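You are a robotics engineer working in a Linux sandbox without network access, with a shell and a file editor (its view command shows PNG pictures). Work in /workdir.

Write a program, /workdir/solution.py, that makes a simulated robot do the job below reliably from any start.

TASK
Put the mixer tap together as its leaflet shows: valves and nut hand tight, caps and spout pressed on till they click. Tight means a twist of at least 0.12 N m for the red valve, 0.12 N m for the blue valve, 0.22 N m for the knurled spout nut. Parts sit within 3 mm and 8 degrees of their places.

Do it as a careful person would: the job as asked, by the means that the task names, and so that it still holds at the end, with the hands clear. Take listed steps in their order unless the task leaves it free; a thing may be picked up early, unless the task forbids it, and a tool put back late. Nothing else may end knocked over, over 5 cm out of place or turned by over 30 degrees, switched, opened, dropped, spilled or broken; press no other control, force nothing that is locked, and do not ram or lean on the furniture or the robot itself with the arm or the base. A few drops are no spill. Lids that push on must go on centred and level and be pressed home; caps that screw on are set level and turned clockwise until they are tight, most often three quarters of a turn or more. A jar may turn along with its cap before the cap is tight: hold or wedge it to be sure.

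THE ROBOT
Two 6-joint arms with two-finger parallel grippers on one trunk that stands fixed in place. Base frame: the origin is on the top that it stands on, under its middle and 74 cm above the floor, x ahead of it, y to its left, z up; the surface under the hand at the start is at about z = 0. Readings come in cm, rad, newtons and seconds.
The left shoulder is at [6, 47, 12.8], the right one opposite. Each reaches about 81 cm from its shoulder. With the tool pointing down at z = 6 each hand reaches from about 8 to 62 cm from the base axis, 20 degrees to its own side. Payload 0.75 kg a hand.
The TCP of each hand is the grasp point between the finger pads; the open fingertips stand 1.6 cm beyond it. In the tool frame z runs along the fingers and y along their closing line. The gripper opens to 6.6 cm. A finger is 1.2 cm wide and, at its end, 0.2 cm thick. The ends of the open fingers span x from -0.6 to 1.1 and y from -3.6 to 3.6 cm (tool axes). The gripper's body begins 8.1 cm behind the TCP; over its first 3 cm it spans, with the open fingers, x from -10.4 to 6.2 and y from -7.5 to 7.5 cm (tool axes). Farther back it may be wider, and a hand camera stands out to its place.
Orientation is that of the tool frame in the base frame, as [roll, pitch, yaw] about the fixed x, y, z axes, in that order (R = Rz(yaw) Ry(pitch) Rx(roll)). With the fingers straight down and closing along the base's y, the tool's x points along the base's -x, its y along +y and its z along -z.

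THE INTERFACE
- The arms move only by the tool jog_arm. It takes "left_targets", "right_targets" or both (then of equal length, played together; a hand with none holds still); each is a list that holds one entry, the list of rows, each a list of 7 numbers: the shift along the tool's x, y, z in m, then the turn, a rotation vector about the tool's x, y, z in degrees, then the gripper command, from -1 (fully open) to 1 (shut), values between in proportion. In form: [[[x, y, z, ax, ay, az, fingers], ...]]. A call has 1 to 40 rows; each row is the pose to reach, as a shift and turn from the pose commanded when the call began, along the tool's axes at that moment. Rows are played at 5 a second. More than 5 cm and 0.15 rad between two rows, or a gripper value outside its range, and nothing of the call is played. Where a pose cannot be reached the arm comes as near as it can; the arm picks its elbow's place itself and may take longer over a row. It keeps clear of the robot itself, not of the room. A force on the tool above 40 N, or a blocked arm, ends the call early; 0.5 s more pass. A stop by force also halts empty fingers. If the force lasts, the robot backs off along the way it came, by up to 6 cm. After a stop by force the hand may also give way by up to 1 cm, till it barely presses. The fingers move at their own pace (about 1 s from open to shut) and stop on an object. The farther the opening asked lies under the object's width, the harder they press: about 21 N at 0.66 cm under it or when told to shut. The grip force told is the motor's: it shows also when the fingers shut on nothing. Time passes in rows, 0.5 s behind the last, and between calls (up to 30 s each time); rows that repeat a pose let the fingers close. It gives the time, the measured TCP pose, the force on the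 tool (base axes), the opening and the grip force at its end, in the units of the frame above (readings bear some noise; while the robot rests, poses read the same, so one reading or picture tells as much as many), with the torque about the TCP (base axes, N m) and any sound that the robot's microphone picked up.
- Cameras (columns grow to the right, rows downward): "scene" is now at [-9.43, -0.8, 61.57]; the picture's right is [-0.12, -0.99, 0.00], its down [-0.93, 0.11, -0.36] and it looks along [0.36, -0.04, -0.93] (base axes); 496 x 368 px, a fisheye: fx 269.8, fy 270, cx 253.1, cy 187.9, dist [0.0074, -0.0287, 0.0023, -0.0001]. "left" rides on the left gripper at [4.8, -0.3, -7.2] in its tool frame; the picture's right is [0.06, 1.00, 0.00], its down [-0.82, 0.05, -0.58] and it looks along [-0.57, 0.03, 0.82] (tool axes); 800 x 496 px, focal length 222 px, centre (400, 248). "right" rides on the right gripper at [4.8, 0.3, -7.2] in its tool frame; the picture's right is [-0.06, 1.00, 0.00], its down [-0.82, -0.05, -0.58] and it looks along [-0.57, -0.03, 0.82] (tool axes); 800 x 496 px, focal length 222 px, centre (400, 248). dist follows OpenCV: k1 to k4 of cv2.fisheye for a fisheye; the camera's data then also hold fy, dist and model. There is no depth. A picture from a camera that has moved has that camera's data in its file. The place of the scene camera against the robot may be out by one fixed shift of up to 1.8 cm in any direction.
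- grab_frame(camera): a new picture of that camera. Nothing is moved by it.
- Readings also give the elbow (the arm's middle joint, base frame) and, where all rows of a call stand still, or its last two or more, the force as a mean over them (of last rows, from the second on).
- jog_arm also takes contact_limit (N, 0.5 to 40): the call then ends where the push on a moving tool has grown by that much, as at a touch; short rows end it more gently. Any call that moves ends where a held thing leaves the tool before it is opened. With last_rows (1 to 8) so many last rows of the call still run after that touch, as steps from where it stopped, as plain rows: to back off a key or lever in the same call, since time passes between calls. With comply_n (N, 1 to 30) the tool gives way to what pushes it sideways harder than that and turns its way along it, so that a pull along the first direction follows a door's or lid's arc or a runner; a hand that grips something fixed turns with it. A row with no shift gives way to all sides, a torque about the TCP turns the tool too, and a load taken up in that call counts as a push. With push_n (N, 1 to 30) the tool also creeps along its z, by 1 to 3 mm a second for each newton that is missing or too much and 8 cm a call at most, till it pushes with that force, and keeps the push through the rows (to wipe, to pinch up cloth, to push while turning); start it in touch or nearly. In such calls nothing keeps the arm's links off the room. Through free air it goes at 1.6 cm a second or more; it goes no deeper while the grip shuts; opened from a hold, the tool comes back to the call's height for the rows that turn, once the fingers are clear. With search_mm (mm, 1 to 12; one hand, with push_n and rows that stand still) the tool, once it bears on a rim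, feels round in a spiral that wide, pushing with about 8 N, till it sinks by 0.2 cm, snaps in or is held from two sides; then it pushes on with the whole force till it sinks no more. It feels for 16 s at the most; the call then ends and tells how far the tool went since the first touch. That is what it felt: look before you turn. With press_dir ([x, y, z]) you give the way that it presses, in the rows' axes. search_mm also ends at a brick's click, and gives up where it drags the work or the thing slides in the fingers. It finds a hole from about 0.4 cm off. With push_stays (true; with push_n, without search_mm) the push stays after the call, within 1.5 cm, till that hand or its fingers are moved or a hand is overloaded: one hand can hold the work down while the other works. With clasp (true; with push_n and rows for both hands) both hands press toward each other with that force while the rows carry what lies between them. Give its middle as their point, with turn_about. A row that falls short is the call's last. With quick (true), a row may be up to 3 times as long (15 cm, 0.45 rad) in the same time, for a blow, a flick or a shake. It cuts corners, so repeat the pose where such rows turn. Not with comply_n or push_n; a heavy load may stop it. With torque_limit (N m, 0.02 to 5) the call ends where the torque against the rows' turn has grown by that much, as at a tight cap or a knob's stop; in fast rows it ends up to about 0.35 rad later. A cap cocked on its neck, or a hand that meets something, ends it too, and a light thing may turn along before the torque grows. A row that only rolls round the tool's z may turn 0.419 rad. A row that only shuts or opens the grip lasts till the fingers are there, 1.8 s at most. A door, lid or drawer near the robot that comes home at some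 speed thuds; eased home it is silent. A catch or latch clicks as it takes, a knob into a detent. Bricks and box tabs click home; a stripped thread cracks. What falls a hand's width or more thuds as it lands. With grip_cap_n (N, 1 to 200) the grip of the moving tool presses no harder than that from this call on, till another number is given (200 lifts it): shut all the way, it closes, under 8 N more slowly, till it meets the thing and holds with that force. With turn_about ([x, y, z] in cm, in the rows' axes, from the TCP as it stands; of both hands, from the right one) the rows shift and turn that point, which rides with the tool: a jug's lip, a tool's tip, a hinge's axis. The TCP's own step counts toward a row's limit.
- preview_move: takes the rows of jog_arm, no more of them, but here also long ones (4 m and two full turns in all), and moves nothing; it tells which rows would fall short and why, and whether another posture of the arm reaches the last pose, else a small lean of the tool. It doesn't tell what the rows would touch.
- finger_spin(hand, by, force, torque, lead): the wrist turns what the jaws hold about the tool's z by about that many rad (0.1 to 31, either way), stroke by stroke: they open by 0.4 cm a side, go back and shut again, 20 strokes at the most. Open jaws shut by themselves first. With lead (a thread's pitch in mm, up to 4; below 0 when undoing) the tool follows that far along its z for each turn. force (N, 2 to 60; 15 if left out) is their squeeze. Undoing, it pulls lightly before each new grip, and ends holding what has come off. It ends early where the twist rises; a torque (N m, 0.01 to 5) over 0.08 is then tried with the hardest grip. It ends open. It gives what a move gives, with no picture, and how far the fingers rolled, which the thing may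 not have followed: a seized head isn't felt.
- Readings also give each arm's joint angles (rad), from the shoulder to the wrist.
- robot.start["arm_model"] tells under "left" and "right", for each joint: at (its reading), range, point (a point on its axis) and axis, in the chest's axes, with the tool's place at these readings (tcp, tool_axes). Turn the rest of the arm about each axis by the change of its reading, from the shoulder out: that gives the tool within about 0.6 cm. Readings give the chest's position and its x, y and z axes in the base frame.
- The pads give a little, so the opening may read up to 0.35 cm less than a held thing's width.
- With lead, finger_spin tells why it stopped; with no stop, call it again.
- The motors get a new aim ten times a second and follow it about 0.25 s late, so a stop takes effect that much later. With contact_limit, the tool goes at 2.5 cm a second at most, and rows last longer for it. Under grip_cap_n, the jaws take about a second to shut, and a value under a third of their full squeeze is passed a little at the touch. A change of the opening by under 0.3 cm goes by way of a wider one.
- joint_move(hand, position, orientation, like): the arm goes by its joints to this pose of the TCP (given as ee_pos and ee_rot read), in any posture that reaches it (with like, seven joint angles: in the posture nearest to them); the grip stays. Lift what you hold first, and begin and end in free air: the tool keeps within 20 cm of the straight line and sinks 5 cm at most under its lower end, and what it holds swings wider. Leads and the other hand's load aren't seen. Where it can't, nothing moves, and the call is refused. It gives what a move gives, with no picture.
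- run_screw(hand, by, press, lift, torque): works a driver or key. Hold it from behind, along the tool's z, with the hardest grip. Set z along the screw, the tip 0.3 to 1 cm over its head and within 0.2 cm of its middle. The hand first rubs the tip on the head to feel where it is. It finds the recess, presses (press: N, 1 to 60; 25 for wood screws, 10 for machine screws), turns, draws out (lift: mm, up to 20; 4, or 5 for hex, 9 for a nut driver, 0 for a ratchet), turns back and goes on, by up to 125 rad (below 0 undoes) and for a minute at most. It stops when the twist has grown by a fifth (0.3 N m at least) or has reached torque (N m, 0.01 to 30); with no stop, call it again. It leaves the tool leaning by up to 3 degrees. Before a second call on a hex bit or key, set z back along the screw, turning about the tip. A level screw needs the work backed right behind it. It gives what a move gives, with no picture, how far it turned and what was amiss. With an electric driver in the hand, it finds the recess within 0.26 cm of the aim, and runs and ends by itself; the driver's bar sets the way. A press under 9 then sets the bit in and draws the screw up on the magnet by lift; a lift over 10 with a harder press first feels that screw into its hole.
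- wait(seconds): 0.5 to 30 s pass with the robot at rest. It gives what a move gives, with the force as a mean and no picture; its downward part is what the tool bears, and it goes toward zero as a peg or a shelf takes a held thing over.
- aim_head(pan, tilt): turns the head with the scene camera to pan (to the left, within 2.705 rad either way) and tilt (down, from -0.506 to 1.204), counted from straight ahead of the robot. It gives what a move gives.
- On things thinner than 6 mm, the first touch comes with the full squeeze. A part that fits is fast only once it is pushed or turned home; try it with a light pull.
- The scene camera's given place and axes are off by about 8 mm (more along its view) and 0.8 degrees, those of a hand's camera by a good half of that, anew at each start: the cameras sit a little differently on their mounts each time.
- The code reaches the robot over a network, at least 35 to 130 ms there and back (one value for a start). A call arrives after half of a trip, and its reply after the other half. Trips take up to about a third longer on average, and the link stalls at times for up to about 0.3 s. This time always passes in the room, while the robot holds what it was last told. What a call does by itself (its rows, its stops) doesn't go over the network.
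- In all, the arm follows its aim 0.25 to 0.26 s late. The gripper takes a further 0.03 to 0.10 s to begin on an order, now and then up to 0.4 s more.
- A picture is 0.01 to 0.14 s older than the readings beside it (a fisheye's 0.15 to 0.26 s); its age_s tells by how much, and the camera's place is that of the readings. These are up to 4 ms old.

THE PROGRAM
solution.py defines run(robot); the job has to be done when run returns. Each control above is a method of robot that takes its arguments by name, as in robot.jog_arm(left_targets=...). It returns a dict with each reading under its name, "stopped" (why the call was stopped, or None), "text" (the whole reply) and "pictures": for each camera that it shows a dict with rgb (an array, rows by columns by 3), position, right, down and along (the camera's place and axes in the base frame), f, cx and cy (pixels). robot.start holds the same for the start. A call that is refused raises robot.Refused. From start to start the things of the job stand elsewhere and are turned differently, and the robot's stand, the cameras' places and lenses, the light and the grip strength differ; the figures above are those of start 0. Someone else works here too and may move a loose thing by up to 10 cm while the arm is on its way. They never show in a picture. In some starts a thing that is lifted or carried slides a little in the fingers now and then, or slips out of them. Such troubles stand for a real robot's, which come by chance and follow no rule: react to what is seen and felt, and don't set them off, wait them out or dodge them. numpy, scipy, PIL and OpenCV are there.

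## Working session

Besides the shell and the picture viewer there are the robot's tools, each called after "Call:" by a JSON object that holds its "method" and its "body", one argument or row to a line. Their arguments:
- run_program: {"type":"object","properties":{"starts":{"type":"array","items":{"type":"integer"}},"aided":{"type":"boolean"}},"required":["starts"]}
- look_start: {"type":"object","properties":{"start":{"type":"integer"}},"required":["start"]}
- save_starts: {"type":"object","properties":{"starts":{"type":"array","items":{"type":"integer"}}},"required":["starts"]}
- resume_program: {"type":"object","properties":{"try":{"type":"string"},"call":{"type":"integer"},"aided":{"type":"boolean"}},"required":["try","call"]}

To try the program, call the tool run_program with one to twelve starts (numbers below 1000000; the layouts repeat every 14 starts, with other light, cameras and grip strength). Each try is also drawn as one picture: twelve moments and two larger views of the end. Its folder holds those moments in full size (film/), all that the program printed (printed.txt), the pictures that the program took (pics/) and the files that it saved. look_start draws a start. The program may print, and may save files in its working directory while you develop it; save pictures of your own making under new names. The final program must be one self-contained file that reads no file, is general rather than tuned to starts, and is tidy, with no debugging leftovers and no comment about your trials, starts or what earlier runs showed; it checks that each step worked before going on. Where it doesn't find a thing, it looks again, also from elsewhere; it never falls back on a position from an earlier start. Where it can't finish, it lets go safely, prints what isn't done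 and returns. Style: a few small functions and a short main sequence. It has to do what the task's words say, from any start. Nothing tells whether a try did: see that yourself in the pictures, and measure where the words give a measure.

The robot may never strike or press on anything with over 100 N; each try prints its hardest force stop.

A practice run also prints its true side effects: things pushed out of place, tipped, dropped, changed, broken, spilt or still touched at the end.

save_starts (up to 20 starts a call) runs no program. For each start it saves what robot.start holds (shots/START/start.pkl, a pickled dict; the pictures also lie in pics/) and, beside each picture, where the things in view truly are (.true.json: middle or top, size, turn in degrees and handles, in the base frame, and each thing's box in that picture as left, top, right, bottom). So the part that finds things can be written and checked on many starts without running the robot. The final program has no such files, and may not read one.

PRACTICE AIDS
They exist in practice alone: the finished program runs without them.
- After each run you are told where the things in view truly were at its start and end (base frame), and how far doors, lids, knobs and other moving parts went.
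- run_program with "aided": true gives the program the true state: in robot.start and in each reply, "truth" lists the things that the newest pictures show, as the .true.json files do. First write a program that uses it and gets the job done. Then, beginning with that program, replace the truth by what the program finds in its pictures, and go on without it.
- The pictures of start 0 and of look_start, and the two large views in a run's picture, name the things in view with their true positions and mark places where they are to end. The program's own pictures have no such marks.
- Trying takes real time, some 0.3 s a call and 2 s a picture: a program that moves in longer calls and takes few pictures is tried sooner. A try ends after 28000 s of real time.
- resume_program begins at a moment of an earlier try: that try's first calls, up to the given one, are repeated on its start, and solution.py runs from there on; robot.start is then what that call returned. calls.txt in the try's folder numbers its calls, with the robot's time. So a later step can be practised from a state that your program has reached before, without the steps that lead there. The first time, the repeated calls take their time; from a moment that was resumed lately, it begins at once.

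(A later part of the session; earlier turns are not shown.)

View /workdir/tmp/b.png

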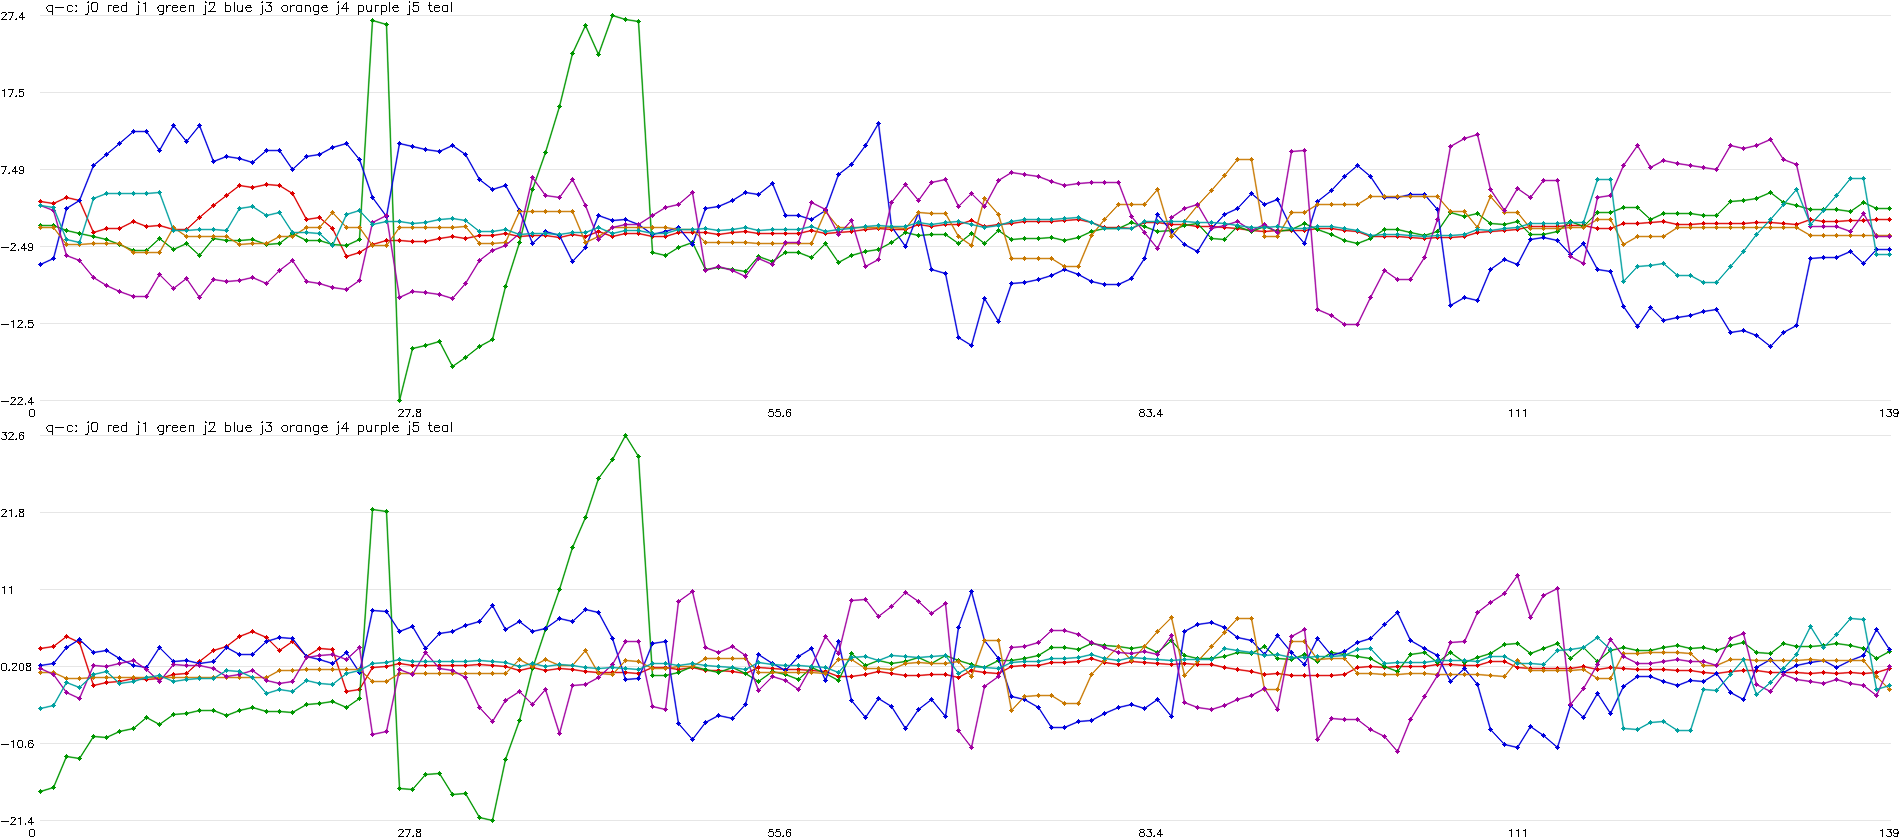

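```bash
cd /workdir && ls src dev runs && wc -l src/* && cat build.sh
```

```text
dev:
__pycache__
aid.py
an1.py
an2.py
an3.py
arm0.py
ba.py
cal1.py
cal2.py
cal3.py
cal4.py
cal5.py
core.py
data.py
exp.py
fing.py
geo0.py
harness.py
jig0.py
jig1.py
jig2.py
kin.py
meas.py
mont.py
off.py
plot.py
probe.py
servo.py
sheet.py
show.sh
t.py
t2.py
vis.py

runs:
002_start1
003_start0
004_start0
005_start0
005_start1
005_start2
006_start0
006_start10
006_start2
006_start3
006_start4
006_start7
007_start0
008_start11
008_start13
008_start3
008_start8
009_start11
009_start13
009_start3
009_start8
010_start0
010_start1
010_start10
010_start12
010_start13
010_start2
010_start4
010_start5
010_start6
010_start7
010_start8
010_start9
011_start12
011_start4
011_start9
012_start13
012_start4

src:
10_geometry.py
20_vision.py
30_models.py
40_arm.py
50_calibration.py
60_planning.py
70_handling.py
   70 src/10_geometry.py
  254 src/20_vision.py
  126 src/30_models.py
  171 src/40_arm.py
   72 src/50_calibration.py
  103 src/60_planning.py
   82 src/70_handling.py
  878 total
#!/bin/bash
cd /workdir && cat src/*.py > dev/core.py && python -c "import sys; sys.path.insert(0,'dev'); import core" && wc -l dev/core.py
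```

```bash
cd /workdir && cat src/00* src/10* src/20* src/30*
```

```text
"""Puts the mixer tap together as its leaflet shows. Lengths are in cm, angles in rad."""
import copy
import itertools

import cv2
import numpy as np
from numpy.linalg import inv, norm
from scipy import ndimage
from scipy.optimize import least_squares
from scipy.spatial import ConvexHull
from scipy.spatial.transform import Rotation


class Trouble(Exception):
    """A step that did not work."""


# ---------------------------------------------------------------- geometry

def frame(place=(0, 0, 0), turn=(0, 0, 0)):
    """The pose of a place and a rotation vector. Like the helpers below, it also takes stacks."""
    place, turn = np.broadcast_arrays(np.asarray(place, float), np.asarray(turn, float))
    pose = np.zeros(place.shape[:-1] + (4, 4))
    pose[..., :3, :3] = Rotation.from_rotvec(turn.reshape(-1, 3).copy()).as_matrix().reshape(place.shape + (3,))
    pose[..., :3, 3] = place
    pose[..., 3, 3] = 1
    return pose


def about(axis, angle):
    return frame(turn=np.multiply.outer(angle, np.eye(3)["xyz".index(axis)]))


def up(height):
    return frame((0, 0, height))


def twist(vector):
    return frame(vector[..., :3], vector[..., 3:6])


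def untwist(pose):
    turn = Rotation.from_matrix(pose[..., :3, :3]).as_rotvec()
    return np.concatenate([pose[..., :3, 3], turn], -1)


def apply(pose, points):
    return np.asarray(points, float) @ np.swapaxes(pose[..., :3, :3], -1, -2) + pose[..., None, :3, 3]


def unit(vector):
    return vector / (norm(vector, axis=-1, keepdims=True) + 1e-12)


def heading(pose):
    return np.arctan2(pose[..., 1, 0], pose[..., 0, 0])


def wrap(angle, period=2 * np.pi):
    return (angle + period / 2) % period - period / 2


def lattice(*axes):
    return np.array(list(itertools.product(*axes)), float)


def pointing(place, yaw=0.0, lean=0.0):
    """A tool pose with the fingers down; a lean turns them towards the heading `yaw`."""
    return frame(place) @ about("z", yaw) @ about("y", np.pi - lean)


# ---------------------------------------------------------------- pictures and edge models

class Picture:
    """A picture, its lens, the camera's pose, and the mask of what the fingers leave free."""

    def __init__(self, data):
        self.image = cv2.GaussianBlur(data["rgb"], (0, 0), 0.6)
        self.focal = np.array([data["f"], data.get("fy", data["f"])])
        self.centre = np.array([data["cx"], data["cy"]]) - 0.5
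        self.fisheye = [*data["dist"][::-1], 1] if "dist" in data else None
        self.pose = np.eye(4)
        self.pose[:3] = np.column_stack([data[key] for key in ("right", "down", "along", "position")])
        self.pose = twist(untwist(self.pose))
        self.free = np.pad(np.ones(np.array(self.image.shape[:2]) - 6, "u1"), 3)

    def lens(self, points):
        if self.fisheye is None:
            return points[..., :2] / np.maximum(points[..., 2:], 0.01) * self.focal + self.centre
        radius = norm(points[..., :2], axis=-1, keepdims=True) + 1e-9
        angle = np.arctan2(radius, points[..., 2:])
        bent = np.where(angle < 1.3, angle * np.polyval(self.fisheye, angle ** 2), 9)
        return points[..., :2] / radius * bent * self.focal + self.centre

    def project(self, points):
        return self.lens((points - self.pose[:3, 3]) @ self.pose[:3, :3])

    def rays(self, pixels):
        flat = (pixels - self.centre) / self.focal
        if self.fisheye is not None:
            angle = radius = norm(flat, axis=-1, keepdims=True) + 1e-9
            for _ in range(5):
                angle = radius / np.polyval(self.fisheye, angle ** 2)
            flat = flat / radius * np.tan(np.minimum(angle, 1.5))
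        return unit(np.concatenate([flat, np.ones_like(flat[..., :1])], -1)) @ self.pose[:3, :3].T

    def hide(self, solids, pose, margin=4):
        for solid in solids:
            outline = cv2.convexHull(np.clip(self.project(apply(pose, solid.points)), -3e3, 3e3).round().astype("i4"))
            cv2.fillConvexPoly(self.free, outline, 0)
            cv2.polylines(self.free, [outline], True, 0, 2 * margin)


def sample(image, pixels):
    """The image's values at pixel positions of any shape; zero outside."""
    flat = np.clip(pixels, -9, 9999).astype("f4").reshape(-1, 2)
    padded = np.pad(flat, ((0, -len(flat) % 512), (0, 0))).reshape(-1, 512, 2)
    values = cv2.remap(image, padded, None, cv2.INTER_LINEAR)
    return values.reshape(-1, *image.shape[2:])[:len(flat)].reshape(pixels.shape[:-1] + image.shape[2:])


COLOURS = dict(wood=(190, 140, 80), brass=(190, 150, 50), red=(190, 40, 35), blue=(45, 85, 175),
               green=(50, 150, 60), white=(215, 215, 210), table=(150, 155, 158),
               black=None, bore=None, chrome=None, rim=None)
MATERIALS = list(COLOURS)


def contrast(inner, outer):
    """The change of colour across an edge between two materials; NaN where it may be any."""
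    pair = {inner, outer}
    if inner == outer:
        return np.zeros(3)
    if pair & {"black", "bore"}:
        return np.full(3, -1 / 3 if inner in ("black", "bore") else 1 / 3)
    if pair & {"chrome", "rim"} or pair in ({"wood", "brass"}, {"white", "table"}):
        return np.full(3, np.nan)
    first, second = np.array(COLOURS[inner], float), np.array(COLOURS[outer], float)
    change, mean = first / first.sum() - second / second.sum(), unit(first + second)
    return 1.2 * unit(change - mean * (change @ mean))


CONTRASTS = np.array([[contrast(inner, outer) for outer in MATERIALS] for inner in MATERIALS])


class Solid:
    """A convex piece of one material."""

    def __init__(self, material, points):
        self.material = MATERIALS.index(material)
        self.points = np.asarray(points, float)
        planes = ConvexHull(self.points).equations
        self.planes = planes[np.unique(planes.round(5), axis=0, return_index=True)[1]]
        self.middle = self.points.mean(0)
        self.radius = norm(self.points - self.middle, axis=1).max()

    def moved(self, pose):
        solid = copy.copy(self)
        solid.points, solid.planes, solid.middle = apply(pose, self.points), self.planes @ inv(pose), apply(pose, [self.middle])[0]
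        return solid


def circle(radius, z=0.0, sides=32, y=0.0):
    angles = np.arange(sides) * 2 * np.pi / sides
    return np.column_stack([radius * np.cos(angles), y + radius * np.sin(angles), np.full(sides, z)])


def lathe(material, *profile, **options):
    return Solid(material, np.vstack([circle(radius, z, **options) for radius, z in profile]))


def cylinder(material, radius, bottom, top, **options):
    return lathe(material, (radius, bottom), (radius, top), **options)


def disc(material, radius, z, **options):
    return cylinder(material, radius, z, z + 0.01, **options)


def box(material, xs, ys, zs):
    return Solid(material, lattice(xs, ys, zs))


def first_hits(solids, eye, rays):
    """For each ray the index of the first solid that it meets, or -1."""
    depth, which = np.full(len(rays), np.inf), np.full(len(rays), -1)
    for index, solid in enumerate(solids):
        offset = solid.middle - eye
        near = np.flatnonzero(offset @ offset - (rays @ offset) ** 2 < solid.radius ** 2)
        slope = rays[near] @ solid.planes[:, :3].T + 1e-12
        reach = -(solid.planes[:, :3] @ eye + solid.planes[:, 3]) / slope
        enter, leave = np.where(slope < 0, reach, 0).max(1), np.where(slope > 0, reach, np.inf).min(1)
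        hit = (enter < leave) & (enter < depth[near])
        depth[near[hit]], which[near[hit]] = enter[hit], index
    return which


def silhouette(solid, eye, step):
    """Points on the solid's outline as seen from the eye, `step` rad apart, and their tangents."""
    offsets = solid.points - eye
    ahead = -solid.planes[np.argmax(solid.planes[:, :3] @ eye + solid.planes[:, 3]), :3]
    across = unit(np.cross(ahead, (0.3, 0.5, 0.81)))
    flat = offsets @ np.column_stack([across, np.cross(ahead, across)]) / np.maximum(offsets @ ahead, 1e-3)[:, None]
    corners = solid.points[cv2.convexHull(flat.astype("f4"), returnPoints=False)[:, 0]]
    sides = np.roll(corners, -1, 0) - corners
    along = np.r_[0, np.cumsum(norm(np.cross(sides, unit(corners - eye)), axis=1) / norm(corners + sides / 2 - eye, axis=1))]
    share, side = np.modf(np.interp(np.arange(step / 2, along[-1], step), along, np.arange(len(along))))
    side = side.astype(int)
    return corners[side] + sides[side] * share[:, None], unit(sides[side])


def visible_edges(picture, solids, pose, gap, others=(), ground="table"):
    """Points on the model's edges that the picture shows, their normals in it and their contrasts."""
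    eye = (inv(pose) @ picture.pose)[:3, 3]
    outlines = [silhouette(solid, eye, gap / picture.focal[0]) for solid in solids]
    owner = np.repeat(np.arange(len(solids)), [len(points) for points, _ in outlines])
    points, tangents = map(np.vstack, zip(*outlines))
    pixels = picture.project(apply(pose, points))
    normals = unit(picture.project(apply(pose, points + 0.01 * tangents)) - pixels)[:, ::-1] * (1, -1)
    rays = picture.rays(np.vstack([pixels - 0.5 * normals, pixels + 1.2 * normals])) @ pose[:3, :3]
    inner, outer = first_hits([*solids, *others], eye, rays).reshape(2, -1)
    materials = np.array([solid.material for solid in (*solids, *others)] + [MATERIALS.index(ground)])
    contrasts = CONTRASTS[materials[inner], materials[outer]]
    seen = (inner == owner) & (contrasts != 0).any(1) & (sample(picture.free, pixels) > 0)
    return points[seen], normals[seen], contrasts[seen]


def edge_strength(picture, pixels, normals, contrasts, reach):
    """How clear an edge there is at each pixel step along each normal."""
    line = pixels[:, None] + np.arange(-reach - 1, reach + 2)[:, None] * normals[:, None]
    aside = normals[:, None, ::-1] * (1, -1)
    colours = sample(picture.image, np.stack([line - aside, line, line + aside])).mean(0)
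    change = (colours[:, :-2] - colours[:, 2:]) / (colours[:, 1:-1].mean(2, keepdims=True) / 2 + 60)
    signed = np.einsum("nkc,nc->nk", change, contrasts)
    strength = np.where(np.isnan(signed), norm(change, axis=2) / 2, np.maximum(signed, 0))
    return strength * sample(picture.free, line[:, 1:-1])


def nearest_edges(picture, pixels, normals, contrasts, reach):
    """The distance along each normal to the likeliest edge in the picture, and its weight."""
    strength = edge_strength(picture, pixels, normals, contrasts, reach + 1)
    before, here, after = strength[:, :-2], strength[:, 1:-1], strength[:, 2:]
    steps = np.arange(-reach, reach + 1)
    weights = np.where((here > before) & (here >= after) & (here > 0.03), here / (here + 0.15), 0)
    best = np.arange(len(pixels)), (weights * np.exp(-(steps / reach) ** 2)).argmax(1)
    fraction = 0.5 * (before - after)[best] / ((before - 2 * here + after)[best] - 1e-9)
    return steps[best[1]] + np.clip(fraction, -0.5, 0.5), weights[best]


class Fit:
    """A model's pose, refined until its edges lie on those of the pictures.

    `spread` tells how far off the guess may be, as shifts along and turns about the pivot's axes.
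    """

    def __init__(self, pictures, solids, guess, spread, reaches=(8, 5, 3, 2, 2), gap=3.0, pivot=None, **scene):
        pivot = guess if pivot is None else pivot
        prior, change, local = np.diag(1 / np.maximum(spread, 1e-5) ** 2), np.zeros(6), inv(pivot) @ guess
        self.pose, self.quality, self.count, self.information = guess, 0.0, 0, np.zeros((6, 6))
        for reach in reaches:
            nearby = pivot @ twist(change + np.vstack([np.zeros(6), 1e-4 * np.eye(6)])) @ local
            rows = np.vstack([self.compare(picture, solids, nearby, reach, gap, scene) for picture in pictures])
            if len(rows) < 8:
                self.quality = 0.0
                return
            slopes, distances, weights = rows[:, :6], rows[:, 6], rows[:, 7]
            step = np.zeros(6)
            for share in (1.0, 0.6, 0.4, 0.3):
                misses = (distances - slopes @ step) / max(share * reach, 0.7)
                trust = weights / (1 + misses ** 2) ** 2 / (2 + 0.04 * reach ** 2)
                self.information = slopes.T @ (slopes * trust[:, None])
                step = np.linalg.solve(self.information + prior, slopes.T @ (trust * distances) - prior @ change)
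            change = change + step
            self.pose, self.count = pivot @ twist(change) @ local, len(rows)
            self.quality = np.mean(weights * np.exp(-0.5 * (distances - slopes @ step) ** 2))

    @staticmethod
    def compare(picture, solids, nearby, reach, gap, scene):
        points, normals, contrasts = visible_edges(picture, solids, nearby[0], gap, **scene)
        if not len(points):
            return np.zeros((0, 8))
        pixels = picture.project(apply(nearby, points))
        slopes = ((pixels[1:] - pixels[0]) * normals).sum(2).T / 1e-4
        return np.column_stack([slopes, *nearest_edges(picture, pixels[0], normals, contrasts, reach)])


def scan(picture, solids, guess, shifts, span=1.5, **scene):
    """For each shift of the guess, how well the model's edges lie on the picture's, and what share of them is in view."""
    size = max(norm(solid.middle[:2]) + solid.radius for solid in solids) * picture.focal[0] / norm((guess - picture.pose)[:3, 3])
    points, normals, contrasts = visible_edges(picture, solids, guess, max(size / 5, 2), **scene)
    if len(points) < 6:
        return np.zeros((2, len(shifts)))
    pixels = picture.project(apply(guess, points) + shifts[:, None])
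    steps = span * np.array([-normals, normals, normals[:, ::-1] * (1, -1), normals[:, ::-1] * (-1, 1)])
    inner, outer, ahead, behind = sample(picture.image, pixels + steps[:, None]).astype("f4")
    scale = (inner + outer).sum(2) / 12 + 60
    signed = np.einsum("snc,nc->sn", inner - outer, contrasts.astype("f4"))
    strength = np.where(np.isnan(signed), (norm(inner - outer, axis=2) - norm(ahead - behind, axis=2)) / 2, signed).clip(0) / scale
    free = sample(picture.free, pixels)
    return (free * strength / (strength + 0.15)).sum(1) / (free.sum(1) + 3), free.mean(1)


def colour_masks(picture):
    logs = np.log(picture.image.astype("f4") + 12)
    red_green, green_blue = logs[..., 0] - logs[..., 1], logs[..., 1] - logs[..., 2]
    red = (red_green > 0.75) & (green_blue < 0.4)
    blue = (red_green + green_blue < -0.6) & (green_blue < -0.25)
    wood = (red_green + green_blue > 0.4) & (red_green > 0) & ~red
    dark = picture.image.max(2) < 90
    return dict(red=red, blue=blue, wood=wood, table=~(red | blue | wood), dark=dark, light=~dark)


def colour_search(picture, probes, guess, spread, pivot, seed=0):
    """The pose near the guess that puts most of the probe points on their colours."""
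    masks, random, best = colour_masks(picture), np.random.default_rng(seed), np.zeros(6)
    for blur, share in ((10, 1), (6, 0.5), (4, 0.25), (2, 0.12), (1.5, 0.06)):
        changes = np.vstack([best, best + random.normal(size=(1500, 6)) * spread * share])
        poses = pivot @ twist(changes) @ inv(pivot) @ guess
        scores = -0.3 * ((changes / np.maximum(spread, 1e-9)) ** 2).sum(1)
        for colour, points, weight in probes:
            mask = cv2.GaussianBlur(((masks[colour] - 0.3) * picture.free).astype("f4"), (0, 0), blur)
            scores += weight * sample(mask, picture.project(apply(poses, points))).sum(1)
        best = changes[scores.argmax()]
    return pivot @ twist(best) @ inv(pivot) @ guess


# ---------------------------------------------------------------- the shapes of things

PORT_SPACING, BOARD_TOP, BAR_TOP, SHOULDER, LIP = 9.0, 2.4, 3.33, 5.84, 6.21
LEFT, MIDDLE, RIGHT = PORT_SPACING, 0.0, -PORT_SPACING
PLATE_TOP, STEM_TOP = 3.7, 11.35
TIP_MIDDLE, TIP_END, PAD = 0.33, 1.6, np.array([0.27, 0, 1.1])


def tube(material, radius, bend, angles, pose):
    """A tube bent round the y axis of the pose."""
    sections = apply(pose @ about("y", angles) @ frame((-bend, 0, 0)), circle(radius, sides=12))
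    return [Solid(material, np.vstack(pair)) for pair in zip(sections, sections[1:])]


def port(y):
    return [cylinder("brass", 1.69, BAR_TOP, SHOULDER, y=y), disc("rim", 1.69, SHOULDER, y=y),
            cylinder("brass", 1.18, SHOULDER, LIP, y=y), disc("bore", 0.93, LIP, y=y)]


def valve(colour):
    return [cylinder(colour, 0.83, 0, 0.35), cylinder("brass", 0.85, 0.35, 1.48), cylinder("brass", 1.55, 1.48, 1.77),
            cylinder(colour, 1.4, 1.77, 3.14, sides=6), cylinder("brass", 0.39, 3.14, 6.6, sides=16)]


def bush(colour):
    return [cylinder(colour, 0.85, 0, 1.4), disc("bore", 0.4, 1.4)]


def cap(colour):
    return [lathe(colour, (1.1, 0), (1.1, 0.63), (0.93, 1.13), (0.29, 1.25))]


def spokes():
    pieces = cylinder("chrome", 0.38, 1, 2.16, sides=12), cylinder("chrome", 0.5, 2.16, 2.9, sides=12)
    return [piece.moved(up(1.08) @ about("z", quarter * np.pi / 2) @ about("y", np.pi / 2))
            for quarter in range(4) for piece in pieces]


def fingers(width, length=3.1):
    """The two fingers in the tool's frame, from their tips back to that length."""
    tip = np.array([(0.49, 0, 0), (-0.49, 0, 0), (0.49, 0.15, 0), (-0.49, 0.15, 0)])
    slopes = np.array([(0.81, 0.34, -3.1), (-1.17, 0.34, -3.1), (0.6, 1.41, -3.1), (-1.17, 1.41, -3.1)]) / 3.1
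    points = np.vstack([tip, tip + slopes * length]) + (TIP_MIDDLE, width / 2, TIP_END)
    return [Solid("black", points * (1, side, 1)) for side in (-1, 1)]


def knuckles(width):
    points = lattice((-2, 2.5), (1.6, 3.5), (-3.5, -5.5)) + (0, width / 2, 0)
    return [Solid("black", points * (1, side, 1)) for side in (-1, 1)]


def hand_balls(width):
    """Balls (x, y, z, radius) that fill the hand, in the tool's frame."""
    rise = np.array([0.15, 0.6, 1.2, 2, 3, 4.4, 6.2])
    radius = 0.1 + 0.24 * rise
    rows = [np.column_stack([x, side * (width / 2 + radius), TIP_END - rise, radius])
            for side in (-1, 1) for x in (radius - 0.16 - 0.38 * rise, 0.82 + 0.19 * rise - radius)]
    rail = [(0, y, -10, 2.2) for y in (-5.6, -3, 3, 5.6)]
    housing = [(x, 0, -11, 3) for x in (-7.8, -4, 0, 3.4)]
    return np.vstack([*rows, *rail, *housing, (4.8, 0, -8.2, 1.6), (0, 0, -15.5, 4.5), (0, 0, -20, 4.5)])


ALL_ROUND = np.radians(np.arange(0, 360, 15))


class Kind:
    """A sort of part, with its foot at the origin.

    It is held `grip` above its foot, where it is `width` wide, from one of the `headings`. On the tap it
    first meets its place with its foot at `entry`, is let go at `release` and ends at `seat`.
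    A `keyed` part has to end in line with the jig.
    """

    def __init__(self, name, solids, grip=0, width=0, entry=0, release=0, seat=0, headings=ALL_ROUND, keyed=False):
        self.name, self.solids, self.grip, self.width = name, solids, grip, width
        self.entry, self.release, self.seat, self.headings, self.keyed = entry, release, seat, np.array(headings), keyed
        points = np.vstack([solid.points for solid in solids])
        self.radius, self.height = norm(points[:, :2], axis=1).max(), points[:, 2].max()
        spans = [np.linspace(low, high, int((high - low) / 2.5) + 2) for low, high in zip(points.min(0), points.max(0))]
        self.balls = lattice(*spans, [0.3])
        self.opening = width + 1.8
        self.round = headings is ALL_ROUND


JIG = [box("wood", (-5.03, 4.8), (-14.33, 14.33), (0, BOARD_TOP)),
       box("red", (-4.64, -3.36), (6.6, 11.38), (BOARD_TOP, BOARD_TOP + 0.02)),
       box("blue", (-4.64, -3.36), (-11.38, -6.6), (BOARD_TOP, BOARD_TOP + 0.02)),
       box("brass", (-1.76, 1.76), (-11.37, 11.37), (BOARD_TOP, BAR_TOP)),
       *port(LEFT), *port(MIDDLE), *port(RIGHT)]
RACK = Kind("ring rack", [box("wood", (-2.2, 2.2), (-9, 9), (0, 0.35)), box("wood", (-0.6, 0.6), (-9, 9), (0, 1.5))])
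STAND = Kind("spout stand", [box("wood", (-19.35, 3.25), (-2.4, 2.4), (0, 2.9)), box("wood", (3.25, 11.5), (-2.4, 2.4), (0, 0.3)),
                             box("wood", (8.7, 10.7), (-1, 1), (0, 10.2)),
                             *[disc("bore", 1, 2.9).moved(frame((x, 0, 0))) for x in (-9.45, -16.45)]])

PLATE = Kind("cover plate", [box("chrome", (-2.6, 2.6), (-12.25, 12.25), (0, 1.29)),
                             box("rim", (-2.6, 2.6), (-12.25, 12.25), (1.29, 1.3)),
                             *[disc("chrome", 1.8, 1.3, y=y) for y in (LEFT, MIDDLE, RIGHT)]],
             0.85, 5.2, 4.7, BOARD_TOP, BOARD_TOP, headings=(-np.pi / 2, np.pi / 2), keyed=True)
SEAT = Kind("valve seat", bush("white"), 1.3, 1.7, LIP, 5.6, 3.35)
LIMITER = Kind("flow limiter", bush("green"), 1.3, 1.7, LIP, 5.6, 3.35)
RING = Kind("seal ring", tube("black", 0.2, 1.52, np.linspace(0, 2 * np.pi, 17), up(0.2) @ about("x", np.pi / 2)),
            0.35, 3.4, LIP, SHOULDER, SHOULDER)
RED_VALVE, BLUE_VALVE = (Kind(f"{colour} valve", valve(colour), 2.65, 2.5, LIP, 4.75, 4.75, headings=np.arange(6) * np.pi / 3)
                         for colour in ("red", "blue"))
NUT = Kind("spout nut", [lathe("brass", (2.08, 0), (2.2, 0.15), (2.2, 2.89)), lathe("rim", (2.2, 2.89), (1.71, 3.2)),
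                         disc("bore", 0.94, 3.2)], 1.8, 4.4, SHOULDER, PLATE_TOP, PLATE_TOP)
SHROUD = Kind("valve shroud", [lathe("chrome", (2.2, 0), (1.95, 4.7)), lathe("rim", (1.95, 4.7), (1.47, 5)), disc("chrome", 0.49, 5)],
              3.0, 4.2, 6.55, PLATE_TOP, PLATE_TOP)
HANDLE = Kind("cross handle", [cylinder("chrome", 1.09, 0, 1.99), disc("rim", 1.09, 1.99), disc("chrome", 0.5, 2), *spokes()],
              1.0, 2.5, STEM_TOP, 8.7, 8.7, headings=(np.arange(4) + 0.5) * np.pi / 2, keyed=True)
RED_CAP, BLUE_CAP = (Kind(f"{colour} index cap", cap(colour), 0.7, 2.2, STEM_TOP, 10.7, 10.7) for colour in ("red", "blue"))
SPOUT = Kind("spout", [cylinder("chrome", 0.85, 0, 2.3), cylinder("rim", 1.35, 2.3, 2.6), cylinder("chrome", 0.94, 2.6, 11.2),
                       *tube("chrome", 0.94, 4.85, np.linspace(0, np.pi, 9), frame((4.85, 0, 11.2))),
                       cylinder("chrome", 0.94, 9.6, 11.2).moved(frame((9.7, 0, 0)))],
             11.0, 1.9, 6.9, 4.6, 4.6, headings=[0], keyed=True)


class Part:
    def __init__(self, kind, pose):
        self.kind, self.fitted = kind, False
        self.put(pose)

    def put(self, pose):
        self.pose, self.solids = pose, [solid.moved(pose) for solid in self.kind.solids]
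cat: 'src/00*': No such file or directory
```

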